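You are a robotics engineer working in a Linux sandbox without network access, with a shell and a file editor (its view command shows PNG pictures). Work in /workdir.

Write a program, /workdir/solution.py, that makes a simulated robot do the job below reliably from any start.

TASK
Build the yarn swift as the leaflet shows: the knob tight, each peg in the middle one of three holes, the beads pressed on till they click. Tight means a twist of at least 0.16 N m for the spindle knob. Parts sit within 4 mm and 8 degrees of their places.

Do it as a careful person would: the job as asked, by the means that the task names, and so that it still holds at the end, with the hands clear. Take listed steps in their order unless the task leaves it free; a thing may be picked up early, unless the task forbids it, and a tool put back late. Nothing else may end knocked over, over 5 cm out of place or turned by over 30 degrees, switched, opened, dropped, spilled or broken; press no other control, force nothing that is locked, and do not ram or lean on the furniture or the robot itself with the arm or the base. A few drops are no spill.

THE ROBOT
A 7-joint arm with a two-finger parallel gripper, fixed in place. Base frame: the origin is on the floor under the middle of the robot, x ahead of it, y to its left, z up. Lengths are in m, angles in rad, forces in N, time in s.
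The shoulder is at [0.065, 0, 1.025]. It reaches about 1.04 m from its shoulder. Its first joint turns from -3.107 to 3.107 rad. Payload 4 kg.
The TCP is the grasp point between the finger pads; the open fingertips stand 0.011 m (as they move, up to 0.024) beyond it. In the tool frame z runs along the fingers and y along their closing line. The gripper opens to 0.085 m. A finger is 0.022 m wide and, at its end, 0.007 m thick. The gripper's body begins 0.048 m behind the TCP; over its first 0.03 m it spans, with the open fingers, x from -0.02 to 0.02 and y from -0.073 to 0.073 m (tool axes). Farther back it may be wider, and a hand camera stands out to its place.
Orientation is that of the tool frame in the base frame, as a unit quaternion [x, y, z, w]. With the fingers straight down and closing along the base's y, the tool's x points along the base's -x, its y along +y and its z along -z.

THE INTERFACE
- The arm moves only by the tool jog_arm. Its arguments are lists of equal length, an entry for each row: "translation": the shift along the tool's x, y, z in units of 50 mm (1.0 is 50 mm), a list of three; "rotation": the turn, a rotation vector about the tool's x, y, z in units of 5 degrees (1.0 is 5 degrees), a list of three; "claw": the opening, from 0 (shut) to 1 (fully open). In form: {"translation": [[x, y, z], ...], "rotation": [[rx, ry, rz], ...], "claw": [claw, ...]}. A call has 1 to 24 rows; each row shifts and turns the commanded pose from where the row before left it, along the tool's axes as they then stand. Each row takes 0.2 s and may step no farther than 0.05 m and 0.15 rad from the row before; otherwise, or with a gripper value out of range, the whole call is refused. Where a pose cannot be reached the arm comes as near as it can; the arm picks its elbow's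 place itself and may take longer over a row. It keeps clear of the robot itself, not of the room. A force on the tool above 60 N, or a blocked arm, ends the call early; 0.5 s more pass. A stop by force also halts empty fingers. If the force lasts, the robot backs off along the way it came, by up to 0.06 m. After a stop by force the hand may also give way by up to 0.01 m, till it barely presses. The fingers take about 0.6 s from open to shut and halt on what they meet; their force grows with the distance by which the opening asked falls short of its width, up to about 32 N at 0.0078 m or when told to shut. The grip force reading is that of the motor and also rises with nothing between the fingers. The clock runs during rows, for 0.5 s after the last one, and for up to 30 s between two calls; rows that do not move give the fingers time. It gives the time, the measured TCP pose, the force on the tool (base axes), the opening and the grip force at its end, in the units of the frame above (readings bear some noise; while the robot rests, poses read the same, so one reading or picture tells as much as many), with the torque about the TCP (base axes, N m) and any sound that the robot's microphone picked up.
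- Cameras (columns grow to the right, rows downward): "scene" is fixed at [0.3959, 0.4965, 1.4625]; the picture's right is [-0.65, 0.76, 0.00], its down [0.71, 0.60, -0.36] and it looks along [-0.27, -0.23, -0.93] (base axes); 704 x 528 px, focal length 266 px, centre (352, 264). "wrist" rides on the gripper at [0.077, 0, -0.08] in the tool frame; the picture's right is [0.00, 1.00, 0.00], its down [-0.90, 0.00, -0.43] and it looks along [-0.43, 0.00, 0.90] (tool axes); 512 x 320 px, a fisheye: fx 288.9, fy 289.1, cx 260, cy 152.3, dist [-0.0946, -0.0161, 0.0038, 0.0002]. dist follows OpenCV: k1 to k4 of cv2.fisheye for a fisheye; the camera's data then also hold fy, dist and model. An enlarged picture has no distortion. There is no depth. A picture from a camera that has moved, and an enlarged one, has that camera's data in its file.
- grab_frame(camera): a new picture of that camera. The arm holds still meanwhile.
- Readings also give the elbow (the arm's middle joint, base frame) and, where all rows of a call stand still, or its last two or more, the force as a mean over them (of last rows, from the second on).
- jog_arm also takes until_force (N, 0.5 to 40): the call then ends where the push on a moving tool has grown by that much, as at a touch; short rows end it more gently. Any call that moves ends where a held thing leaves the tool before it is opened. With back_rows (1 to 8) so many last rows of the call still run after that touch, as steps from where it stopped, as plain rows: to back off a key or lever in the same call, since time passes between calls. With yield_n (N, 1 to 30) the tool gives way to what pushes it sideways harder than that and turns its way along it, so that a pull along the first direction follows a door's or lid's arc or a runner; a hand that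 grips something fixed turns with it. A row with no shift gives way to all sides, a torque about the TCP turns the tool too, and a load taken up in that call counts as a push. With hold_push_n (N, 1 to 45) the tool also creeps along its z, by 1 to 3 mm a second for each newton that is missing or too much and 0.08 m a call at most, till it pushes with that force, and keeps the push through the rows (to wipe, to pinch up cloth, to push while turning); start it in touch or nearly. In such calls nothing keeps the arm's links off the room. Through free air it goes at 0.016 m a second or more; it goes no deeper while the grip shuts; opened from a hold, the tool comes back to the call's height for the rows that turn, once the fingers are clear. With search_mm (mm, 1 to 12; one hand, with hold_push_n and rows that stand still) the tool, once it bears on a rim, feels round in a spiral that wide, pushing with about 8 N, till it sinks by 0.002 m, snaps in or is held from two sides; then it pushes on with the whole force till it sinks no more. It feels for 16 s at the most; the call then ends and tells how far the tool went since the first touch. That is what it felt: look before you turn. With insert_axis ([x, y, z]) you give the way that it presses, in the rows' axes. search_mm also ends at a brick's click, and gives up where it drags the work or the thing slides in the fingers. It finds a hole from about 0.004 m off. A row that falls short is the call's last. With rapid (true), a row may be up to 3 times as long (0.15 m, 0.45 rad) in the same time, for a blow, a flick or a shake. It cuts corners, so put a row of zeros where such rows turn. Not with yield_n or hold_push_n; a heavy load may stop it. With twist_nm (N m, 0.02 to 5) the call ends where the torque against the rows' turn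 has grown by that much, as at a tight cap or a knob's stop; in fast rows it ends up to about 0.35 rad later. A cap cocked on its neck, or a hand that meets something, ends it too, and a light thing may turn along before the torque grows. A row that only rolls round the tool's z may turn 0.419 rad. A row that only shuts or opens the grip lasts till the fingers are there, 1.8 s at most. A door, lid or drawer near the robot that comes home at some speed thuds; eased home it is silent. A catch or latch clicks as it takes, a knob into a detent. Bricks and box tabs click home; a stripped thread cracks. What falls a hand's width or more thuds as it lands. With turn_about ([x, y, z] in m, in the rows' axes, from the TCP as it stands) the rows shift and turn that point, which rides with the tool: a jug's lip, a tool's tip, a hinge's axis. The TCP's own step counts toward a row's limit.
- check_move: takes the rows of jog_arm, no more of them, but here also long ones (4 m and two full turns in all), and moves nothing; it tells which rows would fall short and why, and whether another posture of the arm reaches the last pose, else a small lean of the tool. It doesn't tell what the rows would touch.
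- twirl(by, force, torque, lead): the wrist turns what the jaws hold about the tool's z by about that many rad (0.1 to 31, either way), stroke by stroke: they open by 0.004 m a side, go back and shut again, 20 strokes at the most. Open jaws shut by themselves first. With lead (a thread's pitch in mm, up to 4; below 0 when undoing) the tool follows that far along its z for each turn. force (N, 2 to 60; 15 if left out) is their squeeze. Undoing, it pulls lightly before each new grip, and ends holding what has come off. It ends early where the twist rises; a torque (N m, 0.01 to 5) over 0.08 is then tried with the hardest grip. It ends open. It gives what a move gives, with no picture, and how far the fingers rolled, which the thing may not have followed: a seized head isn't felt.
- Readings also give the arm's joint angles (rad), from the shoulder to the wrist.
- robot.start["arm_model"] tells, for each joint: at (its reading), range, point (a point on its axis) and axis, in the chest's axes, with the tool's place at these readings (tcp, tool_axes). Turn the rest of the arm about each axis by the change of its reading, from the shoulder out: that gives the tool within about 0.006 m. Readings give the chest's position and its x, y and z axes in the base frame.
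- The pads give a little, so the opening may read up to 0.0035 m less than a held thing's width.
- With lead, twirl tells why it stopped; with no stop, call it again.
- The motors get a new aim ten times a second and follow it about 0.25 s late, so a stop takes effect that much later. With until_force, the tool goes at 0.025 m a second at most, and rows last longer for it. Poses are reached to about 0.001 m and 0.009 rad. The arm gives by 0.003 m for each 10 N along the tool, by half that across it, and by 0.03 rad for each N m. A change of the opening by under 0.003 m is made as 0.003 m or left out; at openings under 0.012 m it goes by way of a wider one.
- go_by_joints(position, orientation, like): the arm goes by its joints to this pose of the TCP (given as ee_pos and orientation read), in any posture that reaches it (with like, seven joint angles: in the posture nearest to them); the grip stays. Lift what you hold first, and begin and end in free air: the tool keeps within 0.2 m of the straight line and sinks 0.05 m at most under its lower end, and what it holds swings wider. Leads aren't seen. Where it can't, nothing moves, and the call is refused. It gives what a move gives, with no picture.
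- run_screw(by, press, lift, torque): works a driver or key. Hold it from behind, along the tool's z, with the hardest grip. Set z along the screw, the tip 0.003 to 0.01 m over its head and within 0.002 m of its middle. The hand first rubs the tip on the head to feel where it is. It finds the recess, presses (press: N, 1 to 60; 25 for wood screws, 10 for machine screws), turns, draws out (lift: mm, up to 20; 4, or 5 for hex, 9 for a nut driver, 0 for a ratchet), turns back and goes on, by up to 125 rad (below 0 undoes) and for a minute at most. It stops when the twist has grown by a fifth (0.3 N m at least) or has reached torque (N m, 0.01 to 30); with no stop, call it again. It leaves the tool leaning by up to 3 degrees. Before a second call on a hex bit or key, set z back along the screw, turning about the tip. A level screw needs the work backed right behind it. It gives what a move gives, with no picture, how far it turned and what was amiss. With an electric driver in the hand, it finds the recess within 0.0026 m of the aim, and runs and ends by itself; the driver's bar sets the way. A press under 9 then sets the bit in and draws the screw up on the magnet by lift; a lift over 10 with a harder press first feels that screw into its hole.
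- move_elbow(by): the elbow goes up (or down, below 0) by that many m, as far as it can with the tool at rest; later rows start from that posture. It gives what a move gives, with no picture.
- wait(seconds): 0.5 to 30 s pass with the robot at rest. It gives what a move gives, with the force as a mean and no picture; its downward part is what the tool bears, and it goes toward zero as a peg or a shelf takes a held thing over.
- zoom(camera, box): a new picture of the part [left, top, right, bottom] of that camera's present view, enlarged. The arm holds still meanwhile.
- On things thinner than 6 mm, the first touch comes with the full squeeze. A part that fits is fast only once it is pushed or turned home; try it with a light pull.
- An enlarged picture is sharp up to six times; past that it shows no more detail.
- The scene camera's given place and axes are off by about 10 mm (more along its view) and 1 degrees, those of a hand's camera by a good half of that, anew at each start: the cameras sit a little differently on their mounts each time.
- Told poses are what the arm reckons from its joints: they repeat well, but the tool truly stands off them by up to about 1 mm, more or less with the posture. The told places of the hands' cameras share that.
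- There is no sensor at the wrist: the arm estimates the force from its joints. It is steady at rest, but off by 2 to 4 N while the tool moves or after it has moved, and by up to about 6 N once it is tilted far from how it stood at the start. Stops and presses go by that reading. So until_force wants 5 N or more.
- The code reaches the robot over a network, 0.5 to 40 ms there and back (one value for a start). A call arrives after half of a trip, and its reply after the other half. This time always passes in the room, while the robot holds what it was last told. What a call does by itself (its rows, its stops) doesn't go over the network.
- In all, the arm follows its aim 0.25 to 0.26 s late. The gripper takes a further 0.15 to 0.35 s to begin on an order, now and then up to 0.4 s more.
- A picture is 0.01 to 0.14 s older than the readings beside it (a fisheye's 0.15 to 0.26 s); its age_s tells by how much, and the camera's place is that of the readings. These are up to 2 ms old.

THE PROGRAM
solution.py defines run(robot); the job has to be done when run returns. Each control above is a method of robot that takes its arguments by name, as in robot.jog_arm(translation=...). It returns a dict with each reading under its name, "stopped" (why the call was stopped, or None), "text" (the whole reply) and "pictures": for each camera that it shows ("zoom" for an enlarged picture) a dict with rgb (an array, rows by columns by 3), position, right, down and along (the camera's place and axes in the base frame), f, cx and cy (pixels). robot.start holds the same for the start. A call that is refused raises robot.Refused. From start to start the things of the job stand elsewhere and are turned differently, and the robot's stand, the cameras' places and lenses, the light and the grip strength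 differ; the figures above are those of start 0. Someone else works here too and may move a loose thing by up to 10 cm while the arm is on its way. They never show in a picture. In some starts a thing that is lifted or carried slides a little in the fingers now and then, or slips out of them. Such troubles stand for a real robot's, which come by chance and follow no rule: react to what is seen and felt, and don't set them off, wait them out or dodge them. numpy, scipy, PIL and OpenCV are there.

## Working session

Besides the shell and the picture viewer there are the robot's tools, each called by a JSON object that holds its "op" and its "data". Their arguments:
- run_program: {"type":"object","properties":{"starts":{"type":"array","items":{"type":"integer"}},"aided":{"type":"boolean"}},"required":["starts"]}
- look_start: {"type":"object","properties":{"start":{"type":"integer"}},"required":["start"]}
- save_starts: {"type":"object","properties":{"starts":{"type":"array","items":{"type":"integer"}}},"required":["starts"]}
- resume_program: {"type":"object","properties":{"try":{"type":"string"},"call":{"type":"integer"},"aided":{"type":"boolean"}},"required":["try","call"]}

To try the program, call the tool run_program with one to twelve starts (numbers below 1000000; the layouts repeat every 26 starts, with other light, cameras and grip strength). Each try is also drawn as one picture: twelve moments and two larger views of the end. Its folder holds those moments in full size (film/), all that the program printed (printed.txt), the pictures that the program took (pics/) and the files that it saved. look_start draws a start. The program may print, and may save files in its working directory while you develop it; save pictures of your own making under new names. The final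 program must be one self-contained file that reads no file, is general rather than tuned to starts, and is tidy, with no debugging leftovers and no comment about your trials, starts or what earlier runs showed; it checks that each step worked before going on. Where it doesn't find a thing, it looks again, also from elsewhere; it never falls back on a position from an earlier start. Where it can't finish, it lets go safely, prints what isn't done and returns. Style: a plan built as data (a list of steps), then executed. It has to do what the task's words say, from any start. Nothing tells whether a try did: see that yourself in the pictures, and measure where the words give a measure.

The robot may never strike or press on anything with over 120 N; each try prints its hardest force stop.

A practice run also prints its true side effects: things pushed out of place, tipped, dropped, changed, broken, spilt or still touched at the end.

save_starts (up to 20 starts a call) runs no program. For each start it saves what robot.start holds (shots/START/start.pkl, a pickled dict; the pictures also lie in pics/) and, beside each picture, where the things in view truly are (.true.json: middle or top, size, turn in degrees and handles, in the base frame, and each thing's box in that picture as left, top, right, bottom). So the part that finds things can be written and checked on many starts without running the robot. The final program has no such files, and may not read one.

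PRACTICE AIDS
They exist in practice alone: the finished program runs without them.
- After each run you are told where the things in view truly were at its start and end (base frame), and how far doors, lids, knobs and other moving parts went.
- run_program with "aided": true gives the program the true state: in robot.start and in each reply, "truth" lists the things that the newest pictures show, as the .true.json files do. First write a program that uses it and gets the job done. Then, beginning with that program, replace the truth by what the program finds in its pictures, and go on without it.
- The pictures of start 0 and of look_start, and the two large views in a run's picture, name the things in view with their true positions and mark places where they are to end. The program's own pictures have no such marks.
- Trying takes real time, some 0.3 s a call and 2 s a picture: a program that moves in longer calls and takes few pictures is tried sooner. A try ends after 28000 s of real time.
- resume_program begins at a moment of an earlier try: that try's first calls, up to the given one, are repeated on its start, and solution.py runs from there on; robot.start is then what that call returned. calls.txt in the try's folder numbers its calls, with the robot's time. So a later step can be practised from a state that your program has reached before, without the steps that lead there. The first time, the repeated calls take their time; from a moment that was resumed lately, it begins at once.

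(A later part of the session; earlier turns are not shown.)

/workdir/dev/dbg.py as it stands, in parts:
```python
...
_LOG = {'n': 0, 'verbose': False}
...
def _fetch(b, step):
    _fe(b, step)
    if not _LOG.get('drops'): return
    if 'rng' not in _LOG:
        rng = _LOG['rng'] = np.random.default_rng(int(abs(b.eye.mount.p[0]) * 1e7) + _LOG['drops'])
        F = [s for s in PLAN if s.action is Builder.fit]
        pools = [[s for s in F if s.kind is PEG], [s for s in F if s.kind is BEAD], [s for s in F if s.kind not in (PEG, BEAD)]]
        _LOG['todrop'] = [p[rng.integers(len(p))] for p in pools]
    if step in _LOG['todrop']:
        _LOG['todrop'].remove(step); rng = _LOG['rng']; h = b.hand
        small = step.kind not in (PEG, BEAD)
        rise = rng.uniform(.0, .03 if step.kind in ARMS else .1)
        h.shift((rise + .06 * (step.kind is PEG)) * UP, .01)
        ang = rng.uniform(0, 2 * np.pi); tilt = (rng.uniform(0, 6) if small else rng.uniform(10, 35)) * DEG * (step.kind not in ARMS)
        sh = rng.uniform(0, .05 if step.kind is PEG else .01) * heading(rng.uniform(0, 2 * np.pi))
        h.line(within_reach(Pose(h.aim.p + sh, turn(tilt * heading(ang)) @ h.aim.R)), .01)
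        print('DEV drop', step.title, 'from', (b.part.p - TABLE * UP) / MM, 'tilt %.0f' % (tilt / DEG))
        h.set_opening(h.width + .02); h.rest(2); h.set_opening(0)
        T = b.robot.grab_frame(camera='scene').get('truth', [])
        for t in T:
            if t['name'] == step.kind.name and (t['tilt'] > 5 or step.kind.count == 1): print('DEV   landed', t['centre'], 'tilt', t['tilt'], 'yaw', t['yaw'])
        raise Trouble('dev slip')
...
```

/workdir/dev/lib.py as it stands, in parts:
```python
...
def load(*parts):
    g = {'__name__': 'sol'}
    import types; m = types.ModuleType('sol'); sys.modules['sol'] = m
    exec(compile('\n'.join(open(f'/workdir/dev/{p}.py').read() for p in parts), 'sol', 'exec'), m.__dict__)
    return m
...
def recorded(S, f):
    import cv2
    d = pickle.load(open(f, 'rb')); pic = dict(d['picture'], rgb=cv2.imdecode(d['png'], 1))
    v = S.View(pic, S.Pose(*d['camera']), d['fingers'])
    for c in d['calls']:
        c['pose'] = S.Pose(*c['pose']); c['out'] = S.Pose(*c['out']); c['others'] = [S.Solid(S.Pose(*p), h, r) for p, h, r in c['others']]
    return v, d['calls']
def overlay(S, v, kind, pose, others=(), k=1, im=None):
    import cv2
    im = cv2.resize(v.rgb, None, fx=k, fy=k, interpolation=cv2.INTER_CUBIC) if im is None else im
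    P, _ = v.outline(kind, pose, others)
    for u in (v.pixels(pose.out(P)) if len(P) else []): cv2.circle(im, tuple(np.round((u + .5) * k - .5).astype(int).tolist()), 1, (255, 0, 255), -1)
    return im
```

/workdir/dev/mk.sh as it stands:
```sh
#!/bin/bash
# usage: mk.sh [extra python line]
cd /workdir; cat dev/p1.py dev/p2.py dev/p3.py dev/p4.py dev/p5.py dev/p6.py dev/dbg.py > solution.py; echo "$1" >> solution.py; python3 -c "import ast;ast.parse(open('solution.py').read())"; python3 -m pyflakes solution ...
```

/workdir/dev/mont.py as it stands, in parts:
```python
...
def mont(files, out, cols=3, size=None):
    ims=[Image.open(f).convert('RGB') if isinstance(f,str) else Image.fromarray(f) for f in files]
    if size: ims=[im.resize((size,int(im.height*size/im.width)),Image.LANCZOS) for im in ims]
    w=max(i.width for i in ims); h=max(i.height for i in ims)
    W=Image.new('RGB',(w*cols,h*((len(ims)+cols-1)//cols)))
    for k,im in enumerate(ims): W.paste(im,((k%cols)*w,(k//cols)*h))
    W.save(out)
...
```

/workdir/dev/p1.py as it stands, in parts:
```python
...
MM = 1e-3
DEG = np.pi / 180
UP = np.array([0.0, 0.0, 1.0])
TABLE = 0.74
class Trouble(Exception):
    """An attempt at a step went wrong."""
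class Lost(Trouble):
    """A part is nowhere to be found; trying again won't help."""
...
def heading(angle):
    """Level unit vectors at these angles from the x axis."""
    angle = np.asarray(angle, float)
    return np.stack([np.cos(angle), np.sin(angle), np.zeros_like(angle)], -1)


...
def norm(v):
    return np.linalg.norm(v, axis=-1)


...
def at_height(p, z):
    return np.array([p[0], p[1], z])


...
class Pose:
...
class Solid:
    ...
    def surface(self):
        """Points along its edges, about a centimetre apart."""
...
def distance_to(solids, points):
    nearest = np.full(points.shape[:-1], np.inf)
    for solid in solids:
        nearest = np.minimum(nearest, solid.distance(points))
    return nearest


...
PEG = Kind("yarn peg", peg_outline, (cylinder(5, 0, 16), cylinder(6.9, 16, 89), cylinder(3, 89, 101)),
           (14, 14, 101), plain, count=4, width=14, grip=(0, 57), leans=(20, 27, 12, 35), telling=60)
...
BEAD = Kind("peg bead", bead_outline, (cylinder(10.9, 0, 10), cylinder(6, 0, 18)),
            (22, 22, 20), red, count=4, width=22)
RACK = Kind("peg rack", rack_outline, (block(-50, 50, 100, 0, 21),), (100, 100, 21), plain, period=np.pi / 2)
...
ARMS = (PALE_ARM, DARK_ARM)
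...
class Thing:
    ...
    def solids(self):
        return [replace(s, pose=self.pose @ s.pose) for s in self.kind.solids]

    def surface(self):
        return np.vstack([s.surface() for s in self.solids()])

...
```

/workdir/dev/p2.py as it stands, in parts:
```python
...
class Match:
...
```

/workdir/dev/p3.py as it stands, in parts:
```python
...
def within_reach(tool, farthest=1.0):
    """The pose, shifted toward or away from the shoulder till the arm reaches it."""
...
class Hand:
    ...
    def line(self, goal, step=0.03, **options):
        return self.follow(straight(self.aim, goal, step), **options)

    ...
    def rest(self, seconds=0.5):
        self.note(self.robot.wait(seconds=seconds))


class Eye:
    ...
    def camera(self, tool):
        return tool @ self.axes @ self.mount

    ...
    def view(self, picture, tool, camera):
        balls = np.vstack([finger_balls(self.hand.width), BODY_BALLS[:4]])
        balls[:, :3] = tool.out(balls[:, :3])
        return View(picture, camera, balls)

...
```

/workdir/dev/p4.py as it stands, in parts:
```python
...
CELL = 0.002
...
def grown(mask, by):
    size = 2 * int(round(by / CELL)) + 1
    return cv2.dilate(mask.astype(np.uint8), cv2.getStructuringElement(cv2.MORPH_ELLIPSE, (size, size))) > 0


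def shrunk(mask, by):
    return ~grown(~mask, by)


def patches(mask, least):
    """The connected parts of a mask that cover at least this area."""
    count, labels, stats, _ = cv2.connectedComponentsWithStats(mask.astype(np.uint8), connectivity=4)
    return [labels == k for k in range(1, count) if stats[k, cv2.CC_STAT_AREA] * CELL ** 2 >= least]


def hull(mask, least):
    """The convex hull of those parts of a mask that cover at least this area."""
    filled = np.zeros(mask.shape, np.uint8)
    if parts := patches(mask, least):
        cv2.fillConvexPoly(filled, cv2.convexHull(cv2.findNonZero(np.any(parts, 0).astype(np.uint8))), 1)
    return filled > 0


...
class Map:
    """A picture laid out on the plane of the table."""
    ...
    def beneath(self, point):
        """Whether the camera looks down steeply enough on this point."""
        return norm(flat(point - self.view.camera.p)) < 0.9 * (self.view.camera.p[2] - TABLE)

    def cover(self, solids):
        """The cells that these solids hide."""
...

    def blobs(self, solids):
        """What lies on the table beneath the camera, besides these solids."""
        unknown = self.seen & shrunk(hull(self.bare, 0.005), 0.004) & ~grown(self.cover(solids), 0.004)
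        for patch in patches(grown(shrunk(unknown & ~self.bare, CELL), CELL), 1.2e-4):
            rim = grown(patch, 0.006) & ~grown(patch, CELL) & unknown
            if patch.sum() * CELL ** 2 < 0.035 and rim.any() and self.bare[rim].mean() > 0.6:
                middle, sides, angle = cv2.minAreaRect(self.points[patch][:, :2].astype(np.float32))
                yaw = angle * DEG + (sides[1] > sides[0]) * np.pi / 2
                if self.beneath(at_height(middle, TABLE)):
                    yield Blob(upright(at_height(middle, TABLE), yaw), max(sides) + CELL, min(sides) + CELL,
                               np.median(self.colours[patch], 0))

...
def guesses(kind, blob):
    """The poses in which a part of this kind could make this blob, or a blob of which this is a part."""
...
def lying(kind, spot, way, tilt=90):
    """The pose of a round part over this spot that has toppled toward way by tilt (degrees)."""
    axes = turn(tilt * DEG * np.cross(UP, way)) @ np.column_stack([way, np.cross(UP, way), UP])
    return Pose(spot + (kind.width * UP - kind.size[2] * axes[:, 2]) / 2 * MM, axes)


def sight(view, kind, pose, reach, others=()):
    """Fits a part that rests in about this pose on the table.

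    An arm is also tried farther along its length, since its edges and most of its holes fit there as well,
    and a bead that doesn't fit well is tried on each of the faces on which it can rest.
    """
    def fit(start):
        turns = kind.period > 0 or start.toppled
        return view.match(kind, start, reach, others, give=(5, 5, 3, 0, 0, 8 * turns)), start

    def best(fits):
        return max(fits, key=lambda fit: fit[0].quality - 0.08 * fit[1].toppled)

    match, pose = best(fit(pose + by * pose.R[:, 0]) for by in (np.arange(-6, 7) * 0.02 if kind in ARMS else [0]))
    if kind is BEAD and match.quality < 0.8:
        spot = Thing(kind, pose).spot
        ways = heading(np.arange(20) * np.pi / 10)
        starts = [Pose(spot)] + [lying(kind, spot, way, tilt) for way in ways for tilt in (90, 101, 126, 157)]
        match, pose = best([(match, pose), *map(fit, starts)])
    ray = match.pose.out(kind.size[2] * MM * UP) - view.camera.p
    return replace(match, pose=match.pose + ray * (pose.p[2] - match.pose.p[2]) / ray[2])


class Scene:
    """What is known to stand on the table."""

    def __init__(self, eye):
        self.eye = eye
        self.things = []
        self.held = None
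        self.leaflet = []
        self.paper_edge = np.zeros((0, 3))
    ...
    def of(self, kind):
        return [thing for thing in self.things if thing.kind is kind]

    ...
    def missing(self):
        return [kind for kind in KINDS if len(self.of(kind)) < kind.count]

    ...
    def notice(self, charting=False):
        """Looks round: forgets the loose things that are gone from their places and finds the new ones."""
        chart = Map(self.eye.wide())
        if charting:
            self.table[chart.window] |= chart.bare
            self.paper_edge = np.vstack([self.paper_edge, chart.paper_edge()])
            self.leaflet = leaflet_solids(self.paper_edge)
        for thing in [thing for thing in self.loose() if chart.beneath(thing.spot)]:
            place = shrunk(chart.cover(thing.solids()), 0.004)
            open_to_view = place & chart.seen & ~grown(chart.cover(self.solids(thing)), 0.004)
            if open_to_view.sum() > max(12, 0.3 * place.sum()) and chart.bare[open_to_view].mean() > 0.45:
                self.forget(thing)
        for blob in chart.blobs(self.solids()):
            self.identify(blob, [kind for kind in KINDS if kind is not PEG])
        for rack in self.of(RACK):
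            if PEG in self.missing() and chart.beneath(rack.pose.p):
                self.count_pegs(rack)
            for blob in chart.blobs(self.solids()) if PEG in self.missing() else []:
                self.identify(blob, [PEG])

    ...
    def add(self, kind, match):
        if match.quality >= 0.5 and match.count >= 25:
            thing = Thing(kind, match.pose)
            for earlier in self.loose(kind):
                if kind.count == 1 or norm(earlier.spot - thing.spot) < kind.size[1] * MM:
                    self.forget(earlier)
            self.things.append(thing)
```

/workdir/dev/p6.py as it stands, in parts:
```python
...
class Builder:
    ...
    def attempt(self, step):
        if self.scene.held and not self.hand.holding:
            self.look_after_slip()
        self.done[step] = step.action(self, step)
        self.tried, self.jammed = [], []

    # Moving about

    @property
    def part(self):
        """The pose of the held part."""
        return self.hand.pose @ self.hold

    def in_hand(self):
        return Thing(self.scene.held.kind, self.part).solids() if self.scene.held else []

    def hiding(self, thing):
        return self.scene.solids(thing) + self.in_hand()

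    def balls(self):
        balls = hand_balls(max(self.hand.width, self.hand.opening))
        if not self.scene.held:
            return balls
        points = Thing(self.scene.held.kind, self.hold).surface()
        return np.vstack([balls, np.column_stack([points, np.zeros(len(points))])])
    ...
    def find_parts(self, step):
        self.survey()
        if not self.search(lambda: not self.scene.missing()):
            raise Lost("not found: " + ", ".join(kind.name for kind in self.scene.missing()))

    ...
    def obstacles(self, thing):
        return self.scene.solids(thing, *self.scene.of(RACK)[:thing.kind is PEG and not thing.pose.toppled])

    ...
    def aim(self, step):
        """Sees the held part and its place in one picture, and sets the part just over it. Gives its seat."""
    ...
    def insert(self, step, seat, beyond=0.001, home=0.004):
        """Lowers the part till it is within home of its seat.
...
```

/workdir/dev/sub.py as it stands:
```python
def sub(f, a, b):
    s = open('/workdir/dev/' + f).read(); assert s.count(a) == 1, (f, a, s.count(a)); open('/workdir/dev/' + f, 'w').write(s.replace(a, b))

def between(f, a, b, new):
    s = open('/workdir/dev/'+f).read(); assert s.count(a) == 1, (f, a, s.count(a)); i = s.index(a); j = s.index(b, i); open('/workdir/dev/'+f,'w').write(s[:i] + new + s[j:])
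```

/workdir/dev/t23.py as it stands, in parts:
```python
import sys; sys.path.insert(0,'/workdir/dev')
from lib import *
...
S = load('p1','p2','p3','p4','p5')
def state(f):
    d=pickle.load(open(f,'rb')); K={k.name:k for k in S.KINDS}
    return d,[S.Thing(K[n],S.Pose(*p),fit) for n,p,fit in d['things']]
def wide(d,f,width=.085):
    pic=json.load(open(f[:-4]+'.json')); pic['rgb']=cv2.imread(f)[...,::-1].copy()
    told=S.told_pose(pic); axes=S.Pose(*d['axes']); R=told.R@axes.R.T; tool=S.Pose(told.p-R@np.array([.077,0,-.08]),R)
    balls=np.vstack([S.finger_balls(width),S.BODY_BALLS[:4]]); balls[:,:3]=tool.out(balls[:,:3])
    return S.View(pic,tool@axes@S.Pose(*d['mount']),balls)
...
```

```bash
cd /workdir; cat > /tmp/e.py <<'E'
import sys; sys.path.insert(0,'/workdir/dev')
from sub import *
sub('p1.py','''    @property
    def spot(self):
        """The point of the table under its middle."""
        return at_height((self.pose.p + self.top) / 2, TABLE)
''','''    @property
    def middle(self):
        return (self.pose.p + self.top) / 2

    @property
    def spot(self):
        """The point of the table under its middle."""
        return at_height(self.middle, TABLE)
''')
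between('p4.py','    def blobs(self, solids):','                middle, sides, angle =','''    def blobs(self, solids, white=()):
        """What lies beneath the camera, besides these solids: on the table or, if it is of wood, on the white ones."""
        bare = self.bare | grown(self.cover(white), 0.004) & (self.colours[..., 0] < 1.4 * self.colours[..., 2])
        unknown = self.seen & shrunk(hull(self.bare, 0.005), 0.004) & ~grown(self.cover(solids), 0.004)
        for patch in patches(grown(shrunk(unknown & ~bare, CELL), CELL), 1.2e-4):
            rim = grown(patch, 0.006) & ~grown(patch, CELL) & unknown
            if patch.sum() * CELL ** 2 < 0.035 and rim.any() and bare[rim].mean() > 0.6:
''')
between('p4.py','def sight(view','class Scene:','''def other_rests(thing, eye):
    """The poses in which a thing that shows about here may also rest.

    A bead stays on any of its faces; a fallen peg lies on the table or on the rack, or leans from one to the other.
    """
    kind, ray = thing.kind, eye - thing.middle
    if kind is BEAD:
        ways = heading(np.arange(20) * np.pi / 10)
        return [Pose(thing.spot)] + [lying(kind, thing.spot, way, tilt) for way in ways for tilt in (90, 101, 126, 157)]
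    if kind is PEG and thing.pose.toppled:
        way, lowest = np.cross(thing.pose.R[:, 1], UP), thing.middle - kind.width / 2 * MM * UP
        return [lying(kind, lowest + ray * (TABLE + rise * MM - lowest[2]) / ray[2], way, tilt)
                for rise, tilt in ((0, 90), (21, 90), (10, 76), (10, 104), (17, 68), (17, 112))]
    return []


def sight(view, kind, pose, reach, others=()):
    """Fits a part that rests in about this pose; a fit that would have it at another height counts for less.

    An arm is also tried farther along its length, since its edges and most of its holes fit there as well.
    """
    def fit(start):
        turns = kind.period > 0 or start.toppled
        match = view.match(kind, start, reach, others, give=(5, 5, 3, 0, 0, 8 * turns))
        ray, drop = Thing(kind, match.pose).top - view.camera.p, start.p[2] - match.pose.p[2]
        return Match(match.pose + ray * drop / ray[2], match.quality - 20 * max(0, abs(drop) - 0.005), match.count)

    def best(matches):
        return max(matches, key=lambda match: match.quality - 0.08 * match.pose.toppled)

    match = best(fit(pose + by * pose.R[:, 0]) for by in (np.arange(-6, 7) * 0.02 if kind in ARMS else [0]))
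    rests = other_rests(Thing(kind, pose), view.camera.p) if match.quality < 0.8 else []
    return best([match, *map(fit, rests)])


''')
sub('p4.py',"for blob in chart.blobs(self.solids()) if PEG in self.missing() else []:","for blob in chart.blobs(self.solids(rack), rack.solids()) if PEG in self.missing() else []:")
sub('p4.py',"match.quality >= 0.5 and match.count >= 25","match.quality >= 0.6 and match.count >= 25")
sub('p6.py',"""        return self.scene.solids(thing, *self.scene.of(RACK)[:thing.kind is PEG and not thing.pose.toppled])""",
"""        on_rack = thing.kind is PEG and thing.middle[2] > TABLE + 0.012
        return self.scene.solids(thing, *self.scene.of(RACK)[:on_rack])""")
sub('p6.py','''raise Lost("not found: "''','''raise Trouble("not found: "''')
E
python3 /tmp/e.py; cat > dev/t32.py <<'E'
import sys,time; sys.path.insert(0,'/workdir/dev')
from t23 import *
K={k.name:k for k in S.KINDS}
def pics(run): return sorted(glob.glob(f'/workdir/runs/{run}/pics/*_wrist.png'), key=lambda f:int(f.split('/')[-1].split('_')[0]))
def views(run):
    for f in sorted(glob.glob(f'/workdir/runs/{run}/v*.pkl')):
        v,calls=recorded(S,f)
        if calls[0]['kind']=='yarn peg' and calls[0]['give'][2]==3: yield f[-8:-4],v
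out=[]
for run,true in (('052_start53',(584,159,29)),('052_start54',(685,136,29)),('052_start59',(532,96,29)),('047_start12',(695,56,17))):
    d,T=state(sorted(glob.glob(f'/workdir/runs/{run}/state_*.pkl'))[-1]); rack=[t for t in T if t.kind is S.RACK][0]
    T=[t for t in T if t.kind is not S.PEG or t.fitted]; others=[s for t in T for s in t.solids()]
    V=list(views(run)); print('##',run,true); shown=0
    for f in pics(run)[-25:]:
        v=wide(d,f); c=S.Map(v)
        if not c.beneath(rack.pose.p): continue
        B=[b for b in c.blobs([s for t in T if t is not rack for s in t.solids()],rack.solids()) if S.norm(b.pose.p-rack.pose.p)<.15]
        print(f.split('/')[-1],[(b.pose.p[:2].round(3).tolist(), round(b.length,3), round(b.breadth,3)) for b in B])
        near=[(n,z) for n,z in V if S.norm(z.camera.p-v.camera.p)<.003]
        for b in B:
            G=S.guesses(S.PEG,b)
            for n,z in near[-1:] if G else []:
                t=time.time(); m=max((S.sight(z,S.PEG,g,.016,others) for g in G),key=lambda m:m.quality); th=S.Thing(S.PEG,m.pose)
                print('    ',n,'q %.2f n %d'%(m.quality,m.count),(th.middle-S.TABLE*S.UP)*1000,'axis',m.pose.R[:,2],'%.1fs'%(time.time()-t))
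                if shown<2: out.append(overlay(S,z,S.PEG,m.pose,others)); shown+=1
mont(out,'/workdir/tmp/m.jpg',4,400)
E
python3 dev/t32.py
```

```text
## 052_start53 (584, 159, 29)
693_wrist.png [([0.582, 0.156], 0.111, 0.02)]
707_wrist.png [([0.589, 0.163], 0.11, 0.02)]
     v117 q 1.00 n 17 [584.07 157.13  24.  ] axis [0.39 0.84 0.37] 0.5s
713_wrist.png [([0.594, 0.164], 0.109, 0.021)]
     v118 q 0.94 n 17 [587.49 162.47  24.  ] axis [0.34 0.86 0.37] 0.6s
718_wrist.png [([0.591, 0.186], 0.077, 0.022)]
     v119 q 0.70 n 71 [584.18 157.92  28.  ] axis [ 0.44  0.9  -0.  ] 0.9s
723_wrist.png [([0.584, 0.161], 0.11, 0.021)]
     v120 q 0.95 n 19 [584.5 160.1  24. ] axis [0.44 0.81 0.37] 0.5s
728_wrist.png [([0.59, 0.155], 0.102, 0.021)]
     v121 q 0.95 n 22 [586.97 152.61   7.  ] axis [0.44 0.9  0.  ] 0.1s
733_wrist.png [([0.605, 0.168], 0.056, 0.024)]
     v122 q 0.70 n 37 [591.18 154.11  17.  ] axis [-0.54 -0.81  0.24] 0.6s
759_wrist.png []
764_wrist.png []
769_wrist.png []
776_wrist.png [([0.593, 0.17], 0.112, 0.02)]
     v126 q 0.78 n 101 [584.7  158.28  28.  ] axis [ 0.44  0.9  -0.  ] 0.9s
781_wrist.png [([0.597, 0.156], 0.108, 0.023)]
     v127 q 0.75 n 75 [585.15 157.92  28.  ] axis [0.43 0.9  0.  ] 0.8s
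799_wrist.png [([0.588, 0.153], 0.103, 0.021)]
     v128 q 0.78 n 120 [583.89 156.85  28.  ] axis [ 0.44  0.9  -0.  ] 0.8s
804_wrist.png [([0.563, 0.13], 0.021, 0.013)]
## 052_start54 (685, 136, 29)
575_wrist.png [([0.729, 0.146], 0.024, 0.018)]
594_wrist.png [([0.687, 0.137], 0.11, 0.02)]
     v103 q 0.58 n 66 [684.32 135.5   24.  ] axis [-0.84 -0.39  0.37] 0.9s
599_wrist.png [([0.689, 0.138], 0.11, 0.017)]
     v104 q 0.98 n 60 [686.1  136.45  28.  ] axis [-0.9  -0.43  0.  ] 0.7s
604_wrist.png [([0.695, 0.149], 0.098, 0.016)]
     v105 q 0.66 n 120 [685.48 136.64  28.  ] axis [-0.9  -0.43 -0.  ] 0.9s
609_wrist.png [([0.691, 0.138], 0.11, 0.016)]
     v106 q 0.95 n 59 [685.64 136.31  28.  ] axis [-0.9  -0.43 -0.  ] 0.7s
614_wrist.png [([0.694, 0.128], 0.11, 0.019)]
     v107 q 0.69 n 120 [685.68 136.05  28.  ] axis [-0.9  -0.43 -0.  ] 0.9s
644_wrist.png []
649_wrist.png [([0.697, 0.136], 0.084, 0.019)]
     v109 q 0.47 n 57 [686.63 139.36  17.  ] axis [-0.9  -0.36 -0.24] 0.9s
654_wrist.png [([0.693, 0.144], 0.082, 0.016)]
     v110 q 1.00 n 20 [688.96 138.72  24.  ] axis [-0.81 -0.45  0.37] 0.8s
660_wrist.png [([0.699, 0.146], 0.093, 0.016)]
     v111 q 0.67 n 42 [694.25 143.02   7.  ] axis [-0.9  -0.44  0.  ] 0.9s
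665_wrist.png [([0.705, 0.134], 0.104, 0.019)]
     v112 q 0.67 n 120 [685.68 135.99  28.  ] axis [-0.9  -0.43  0.  ] 0.8s
682_wrist.png [([0.706, 0.134], 0.081, 0.018)]
     v113 q 0.43 n 44 [695.49 139.32  24.  ] axis [-0.84 -0.39  0.37] 0.8s
687_wrist.png [([0.692, 0.148], 0.1, 0.017)]
     v114 q 0.69 n 120 [685.83 136.81  28.  ] axis [-0.9  -0.43  0.  ] 1.0s
## 052_start59 (532, 96, 29)
621_wrist.png [([0.526, 0.116], 0.026, 0.018)]
641_wrist.png [([0.537, 0.096], 0.111, 0.02)]
     v100 q 0.94 n 16 [538.77  81.11  24.  ] axis [-0.3   0.88 -0.37] 0.7s
646_wrist.png [([0.54, 0.096], 0.11, 0.021)]
     v101 q 0.80 n 79 [532.9   96.17  28.  ] axis [ 0.36 -0.93 -0.  ] 0.7s
652_wrist.png [([0.534, 0.089], 0.081, 0.019)]
     v102 q 0.64 n 78 [530.78  95.14  17.  ] axis [ 0.38 -0.89  0.24] 0.6s
657_wrist.png [([0.529, 0.093], 0.111, 0.022)]
     v103 q 0.54 n 35 [530.89  85.32   7.  ] axis [-0.32  0.95 -0.  ] 0.8s
662_wrist.png [([0.515, 0.127], 0.016, 0.013)]
667_wrist.png []
697_wrist.png []
702_wrist.png []
708_wrist.png [([0.538, 0.102], 0.11, 0.021)]
     v108 q 0.93 n 29 [535.05  93.48  24.  ] axis [ 0.26 -0.89  0.37] 0.7s
713_wrist.png [([0.542, 0.082], 0.1, 0.021)]
     v109 q 0.84 n 100 [532.52  96.06  28.  ] axis [ 0.36 -0.93 -0.  ] 0.9s
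731_wrist.png []
736_wrist.png []
## 047_start12 (695, 56, 17)
744_wrist.png [([0.734, 0.05], 0.03, 0.019)]
750_wrist.png [([0.705, 0.059], 0.091, 0.024)]
     v154 q 0.86 n 51 [709.89  56.3    7.  ] axis [ 0.96 -0.29 -0.  ] 0.1s
757_wrist.png [([0.7, 0.055], 0.1, 0.021)]
     v137 q 0.70 n 101 [696.65  55.35  17.  ] axis [ 0.96 -0.15 -0.24] 0.9s
764_wrist.png [([0.702, 0.055], 0.096, 0.021)]
     v139 q 0.71 n 101 [696.66  55.06  17.  ] axis [ 0.96 -0.15 -0.24] 0.8s
771_wrist.png [([0.698, 0.056], 0.104, 0.022)]
     v162 q 0.75 n 103 [696.87  55.66  17.  ] axis [ 0.96 -0.15 -0.24] 0.9s
779_wrist.png [([0.698, 0.056], 0.104, 0.022)]
     v143 q 0.66 n 103 [696.7   55.54  17.  ] axis [ 0.96 -0.15 -0.24] 0.8s
786_wrist.png [([0.706, 0.058], 0.09, 0.024)]
     v145 q 0.61 n 75 [705.27  57.69   7.  ] axis [-0.96  0.29  0.  ] 0.8s
793_wrist.png [([0.7, 0.055], 0.1, 0.022)]
     v148 q 0.70 n 101 [696.62  55.53  17.  ] axis [ 0.96 -0.16 -0.24] 0.9s
802_wrist.png [([0.701, 0.051], 0.096, 0.023)]
     v149 q 0.88 n 33 [697.84  54.93  17.  ] axis [ 0.96 -0.15 -0.24] 0.4s
807_wrist.png []
833_wrist.png []
838_wrist.png [([0.739, 0.052], 0.019, 0.017)]
843_wrist.png [([0.734, 0.051], 0.03, 0.02)]
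850_wrist.png [([0.706, 0.058], 0.094, 0.024)]
855_wrist.png [([0.706, 0.052], 0.091, 0.022)]
     v156 q 0.62 n 66 [679.36  56.55  17.  ] axis [ 0.97 -0.03  0.24] 0.8s
862_wrist.png [([0.7, 0.056], 0.1, 0.022)]
     v158 q 0.77 n 101 [696.59  55.4   17.  ] axis [ 0.96 -0.15 -0.24] 0.8s
869_wrist.png [([0.702, 0.056], 0.096, 0.022)]
     v160 q 0.69 n 101 [696.8   55.31  17.  ] axis [ 0.96 -0.15 -0.24] 0.8s
876_wrist.png [([0.698, 0.055], 0.104, 0.022)]
     v162 q 0.75 n 103 [696.87  55.66  17.  ] axis [ 0.96 -0.15 -0.24] 0.8s
```

View /workdir/tmp/m.jpg

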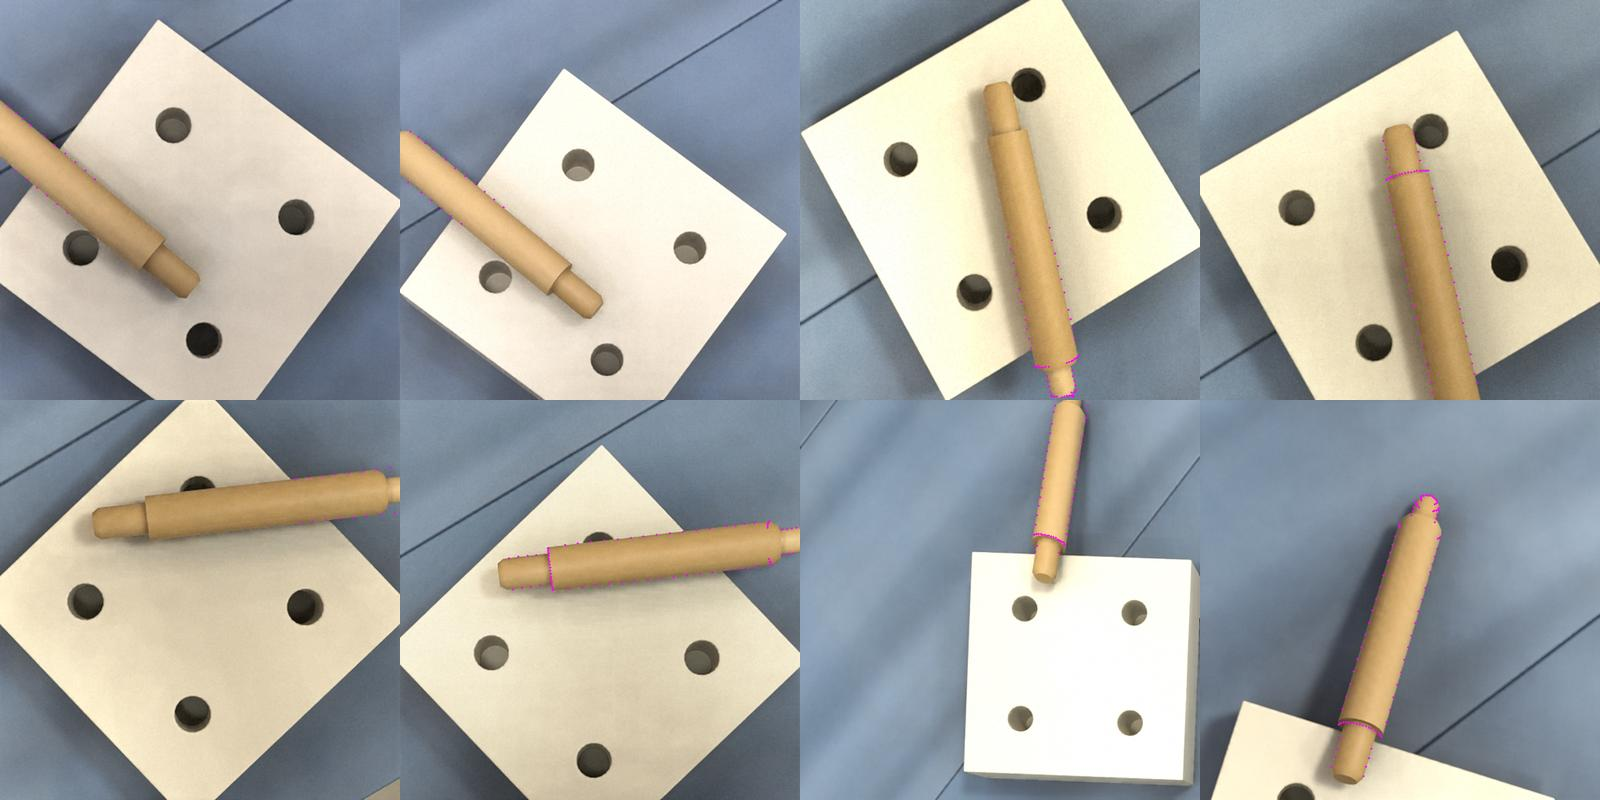

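```bash
cd /workdir; cat > dev/t33.py <<'E'
import sys,time; sys.path.insert(0,'/workdir/dev')
from t23 import *
out=[]
for run in '052_start56 052_start57 052_start60 052_start61 047_start0 047_start10 047_start11 047_start2 047_start7 049_start28 049_start32'.split():
    for f in sorted(glob.glob(f'/workdir/runs/{run}/v*.pkl')):
        d=pickle.load(open(f,'rb')); C=[c for c in d['calls'] if c['kind']=='yarn peg' and c['pose'][1][2,2]<.7 and c['give'][2]==3 and c['give'][3]==0]
        if not C or max(c['q'] for c in C)<.4: continue
        v,calls=recorded(S,f); C=[c for c in calls if c['kind']=='yarn peg' and c['pose'].toppled]
        m=max((S.sight(v,S.PEG,c['pose'],c['reach'],c['others']) for c in C),key=lambda m:m.quality); th=S.Thing(S.PEG,m.pose)
        print(run,f[-8:-4],len(C),'old %.2f new %.2f n %d'%(max(c['q'] for c in C),m.quality,m.count),(th.middle-S.TABLE*S.UP)*1000,m.pose.R[:,2])
        if len(out)<12: out.append(overlay(S,v,S.PEG,m.pose,C[0]['others']))
mont(out,'/workdir/tmp/a.jpg',4,480)
E
python3 dev/t33.py
```

```text
052_start56 v120 4 old 0.65 new 0.64 n 75 [462.61 170.05   7.  ] [ 0.46 -0.89  0.  ]
052_start56 v123 4 old 0.68 new 0.68 n 118 [466.64 162.39   7.  ] [-0.46  0.89 -0.  ]
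052_start56 v124 1 old 0.75 new 0.75 n 126 [467.08 161.55   7.  ] [-0.46  0.89 -0.  ]
052_start57 v108 4 old 0.74 new 0.74 n 103 [747.3   81.47   7.  ] [0.85 0.52 0.  ]
052_start57 v115 1 old 0.65 new 0.65 n 120 [748.71  83.18   7.  ] [0.85 0.52 0.  ]
052_start57 v116 1 old 0.71 new 0.71 n 126 [662.81 -39.56   7.  ] [0.7  0.72 0.  ]
052_start60 v093 4 old 0.73 new 0.73 n 103 [579.11 -54.12   7.  ] [ 0.85 -0.53  0.  ]
052_start60 v108 1 old 0.66 new 0.66 n 128 [579.56 -54.64   7.  ] [ 0.85 -0.53  0.  ]
052_start61 v096 4 old 0.76 new 0.76 n 103 [574.83  92.88   7.  ] [0.88 0.48 0.  ]
052_start61 v097 1 old 0.76 new 0.76 n 126 [574.25  92.26   7.  ] [0.88 0.48 0.  ]
047_start0 v114 2 old 0.74 new 0.74 n 103 [728.24 153.21   7.  ] [ 0.72 -0.7   0.  ]
047_start0 v128 1 old 0.72 new 0.72 n 120 [729.07 152.88   7.  ] [ 0.72 -0.7   0.  ]
047_start0 v129 1 old 0.73 new 0.73 n 124 [668.82  43.08   7.  ] [ 0.7  -0.71  0.  ]
047_start10 v096 2 old 0.78 new 0.78 n 103 [650.16  83.47   7.  ] [-0.31 -0.95  0.  ]
047_start10 v097 1 old 0.76 new 0.76 n 124 [650.03  82.6    7.  ] [-0.31 -0.95  0.  ]
047_start11 v094 2 old 0.64 new 0.64 n 114 [444.45 320.8    7.  ] [-0.94 -0.33  0.  ]
047_start11 v105 1 old 0.81 new 0.81 n 101 [444.69 320.33   7.  ] [-0.94 -0.33  0.  ]
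047_start11 v106 1 old 0.77 new 0.77 n 126 [461.04 221.05   7.  ] [ 0.86 -0.5   0.  ]
047_start2 v108 2 old 0.71 new 0.71 n 107 [608.23 202.72   7.  ] [-1.   0.1  0. ]
047_start2 v115 1 old 0.79 new 0.79 n 101 [607.29 202.1    7.  ] [-0.99  0.1   0.  ]
047_start2 v116 1 old 0.77 new 0.77 n 124 [ 89.87 615.6    7.  ] [0.87 0.5  0.  ]
047_start7 v102 2 old 0.75 new 0.75 n 103 [618.41  47.81   7.  ] [ 0.88 -0.47  0.  ]
047_start7 v103 1 old 0.72 new 0.72 n 124 [617.99  47.37   7.  ] [ 0.88 -0.47  0.  ]
049_start28 v093 4 old 0.89 new 0.89 n 53 [674.  396.2   7. ] [-0.12  0.99  0.  ]
049_start28 v108 1 old 0.72 new 0.77 n 84 [675.64 393.14  24.  ] [-0.09  0.92  0.37]
049_start28 v109 1 old 0.77 new 0.77 n 124 [ 90.62 617.23   7.  ] [0.86 0.5  0.  ]
049_start32 v086 4 old 0.79 new 0.79 n 103 [643.53 398.57   7.  ] [ 0.04  1.   -0.  ]
049_start32 v105 1 old 0.72 new 0.72 n 120 [643.39 398.08   7.  ] [ 0.04  1.   -0.  ]
049_start32 v106 1 old 0.80 new 0.80 n 124 [666.2  -23.71   7.  ] [ 0.71 -0.71  0.  ]
```

```bash
cd /workdir; cat > /tmp/e.py <<'E'
import sys; sys.path.insert(0,'/workdir/dev')
from sub import *
between('p4.py','def sight(view','    def best(matches):','''def borne(thing, solids):
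    """Whether a fallen thing lies on the table or on one of these solids, without reaching into any."""
    gap = distance_to(solids, thing.surface()).min()
    return gap > -0.004 and (gap < 0.004 or thing.middle[2] < TABLE + 0.01)


def sight(view, kind, pose, reach, others=()):
    """Fits a part that rests in about this pose; a fit at another height, or on few points, counts for less.

    An arm is also tried farther along its length, since its edges and most of its holes fit there as well.
    """
    def fit(start):
        turns = kind.period > 0 or start.toppled
        match = view.match(kind, start, reach, others, give=(5, 5, 3, 0, 0, 8 * turns))
        ray, drop = Thing(kind, match.pose).top - view.camera.p, start.p[2] - match.pose.p[2]
        thing = Thing(kind, match.pose + ray * drop / ray[2])
        doubt = 20 * max(0, abs(drop) - 0.005) + 0.02 * max(0, 40 - match.count)
        doubt += 0.3 * (kind is PEG and start.toppled and not borne(thing, others))
        return Match(thing.pose, match.quality - doubt, match.count)

''')
sub('p4.py',"match.quality >= 0.6 and match.count >= 25","match.quality >= 0.55")
E
python3 /tmp/e.py; python3 dev/t32.py | grep -v "png"; python3 dev/t33.py | awk '{ if ($5-$7>0.02 || $7-$5>0.02) print }'
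```

```text
## 052_start53 (584, 159, 29)
     v117 q 0.91 n 56 [584.49 158.55  28.  ] axis [ 0.44  0.9  -0.  ] 0.5s
     v118 q 0.89 n 63 [584.79 158.62  28.  ] axis [0.44 0.9  0.  ] 0.6s
     v119 q 0.70 n 71 [584.18 157.92  28.  ] axis [ 0.44  0.9  -0.  ] 0.9s
     v120 q 0.90 n 61 [584.23 158.5   28.  ] axis [ 0.44  0.9  -0.  ] 0.6s
     v121 q 0.96 n 72 [584.5  158.18  28.  ] axis [0.44 0.9  0.  ] 0.7s
     v122 q 0.54 n 50 [587.33 165.24  28.  ] axis [-0.52 -0.85 -0.  ] 0.7s
     v126 q 0.78 n 101 [584.7  158.28  28.  ] axis [ 0.44  0.9  -0.  ] 1.0s
     v127 q 0.75 n 75 [585.15 157.92  28.  ] axis [0.43 0.9  0.  ] 0.8s
     v128 q 0.78 n 120 [583.89 156.85  28.  ] axis [ 0.44  0.9  -0.  ] 0.9s
## 052_start54 (685, 136, 29)
     v103 q 0.37 n 88 [682.62 137.32  28.  ] axis [-0.92 -0.38 -0.  ] 1.0s
     v104 q 0.98 n 60 [686.1  136.45  28.  ] axis [-0.9  -0.43  0.  ] 0.9s
     v105 q 0.66 n 120 [685.48 136.64  28.  ] axis [-0.9  -0.43 -0.  ] 1.1s
     v106 q 0.95 n 59 [685.64 136.31  28.  ] axis [-0.9  -0.43 -0.  ] 0.8s
     v107 q 0.69 n 120 [685.68 136.05  28.  ] axis [-0.9  -0.43 -0.  ] 1.2s
     v109 q 0.28 n 103 [703.51 145.64  28.  ] axis [-0.93 -0.36  0.  ] 1.0s
     v110 q 0.97 n 58 [685.75 136.47  28.  ] axis [-0.9  -0.43  0.  ] 0.9s
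     v111 q 0.66 n 128 [686.04 136.35  28.  ] axis [-0.9  -0.43  0.  ] 1.0s
     v112 q 0.67 n 120 [685.68 135.99  28.  ] axis [-0.9  -0.43  0.  ] 0.9s
     v113 q 0.39 n 104 [688.17 137.42  28.  ] axis [0.9  0.43 0.  ] 0.9s
     v114 q 0.69 n 120 [685.83 136.81  28.  ] axis [-0.9  -0.43  0.  ] 1.0s
## 052_start59 (532, 96, 29)
     v100 q 0.79 n 75 [532.63  96.19  28.  ] axis [ 0.36 -0.93  0.  ] 0.8s
     v101 q 0.80 n 79 [532.9   96.17  28.  ] axis [ 0.36 -0.93 -0.  ] 0.8s
     v102 q 0.60 n 100 [532.11  96.86  28.  ] axis [ 0.36 -0.93  0.  ] 0.7s
     v103 q 0.37 n 115 [531.69  96.71  28.  ] axis [-0.33  0.95 -0.  ] 0.8s
     v108 q 0.65 n 69 [533.03  94.18  28.  ] axis [ 0.34 -0.94  0.  ] 0.7s
     v109 q 0.84 n 100 [532.52  96.06  28.  ] axis [ 0.36 -0.93 -0.  ] 0.9s
## 047_start12 (695, 56, 17)
     v154 q 0.86 n 51 [709.89  56.3    7.  ] axis [ 0.96 -0.29 -0.  ] 0.6s
     v137 q 0.70 n 101 [696.65  55.35  17.  ] axis [ 0.96 -0.15 -0.24] 1.0s
     v139 q 0.71 n 101 [696.66  55.06  17.  ] axis [ 0.96 -0.15 -0.24] 1.0s
     v162 q 0.75 n 103 [696.87  55.66  17.  ] axis [ 0.96 -0.15 -0.24] 1.0s
     v143 q 0.66 n 103 [696.7   55.54  17.  ] axis [ 0.96 -0.15 -0.24] 1.1s
     v145 q 0.53 n 115 [698.07  48.71  28.  ] axis [-0.95  0.3   0.  ] 0.9s
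     v148 q 0.70 n 101 [696.62  55.53  17.  ] axis [ 0.96 -0.16 -0.24] 1.0s
     v149 q 0.74 n 33 [697.84  54.93  17.  ] axis [ 0.96 -0.15 -0.24] 0.4s
     v156 q 0.50 n 101 [678.33  59.27  28.  ] axis [ 1.   -0.09  0.  ] 1.0s
     v158 q 0.77 n 101 [696.59  55.4   17.  ] axis [ 0.96 -0.15 -0.24] 1.0s
     v160 q 0.69 n 101 [696.8   55.31  17.  ] axis [ 0.96 -0.15 -0.24] 1.0s
     v162 q 0.75 n 103 [696.87  55.66  17.  ] axis [ 0.96 -0.15 -0.24] 1.1s
```

```bash
cd /workdir; cat > /tmp/e.py <<'E'
import sys; sys.path.insert(0,'/workdir/dev')
from sub import *
sub('dbg.py',"""        _LOG['todrop'] = [p[rng.integers(len(p))] for p in pools]
""","""        _LOG['todrop'] = [p[rng.integers(len(p))] for p in pools]
        if _LOG.get('pegs'): _LOG['todrop'] = [pools[0][k] for k in rng.permutation(4)[:3]]
""")
sub('dbg.py',"""        h.line(within_reach(Pose(h.aim.p + sh""","""        if _LOG.get('pegs'): sh = sh * .5; tilt = rng.uniform(0, 15) * DEG
        h.line(within_reach(Pose(h.aim.p + sh""")
E
python3 /tmp/e.py; dev/mk.sh "_LOG['verbose']=True; _LOG['drops']=3; _LOG['pegs']=True; _LOG['until']='check the pegs'"
```

```text
(no output)
```

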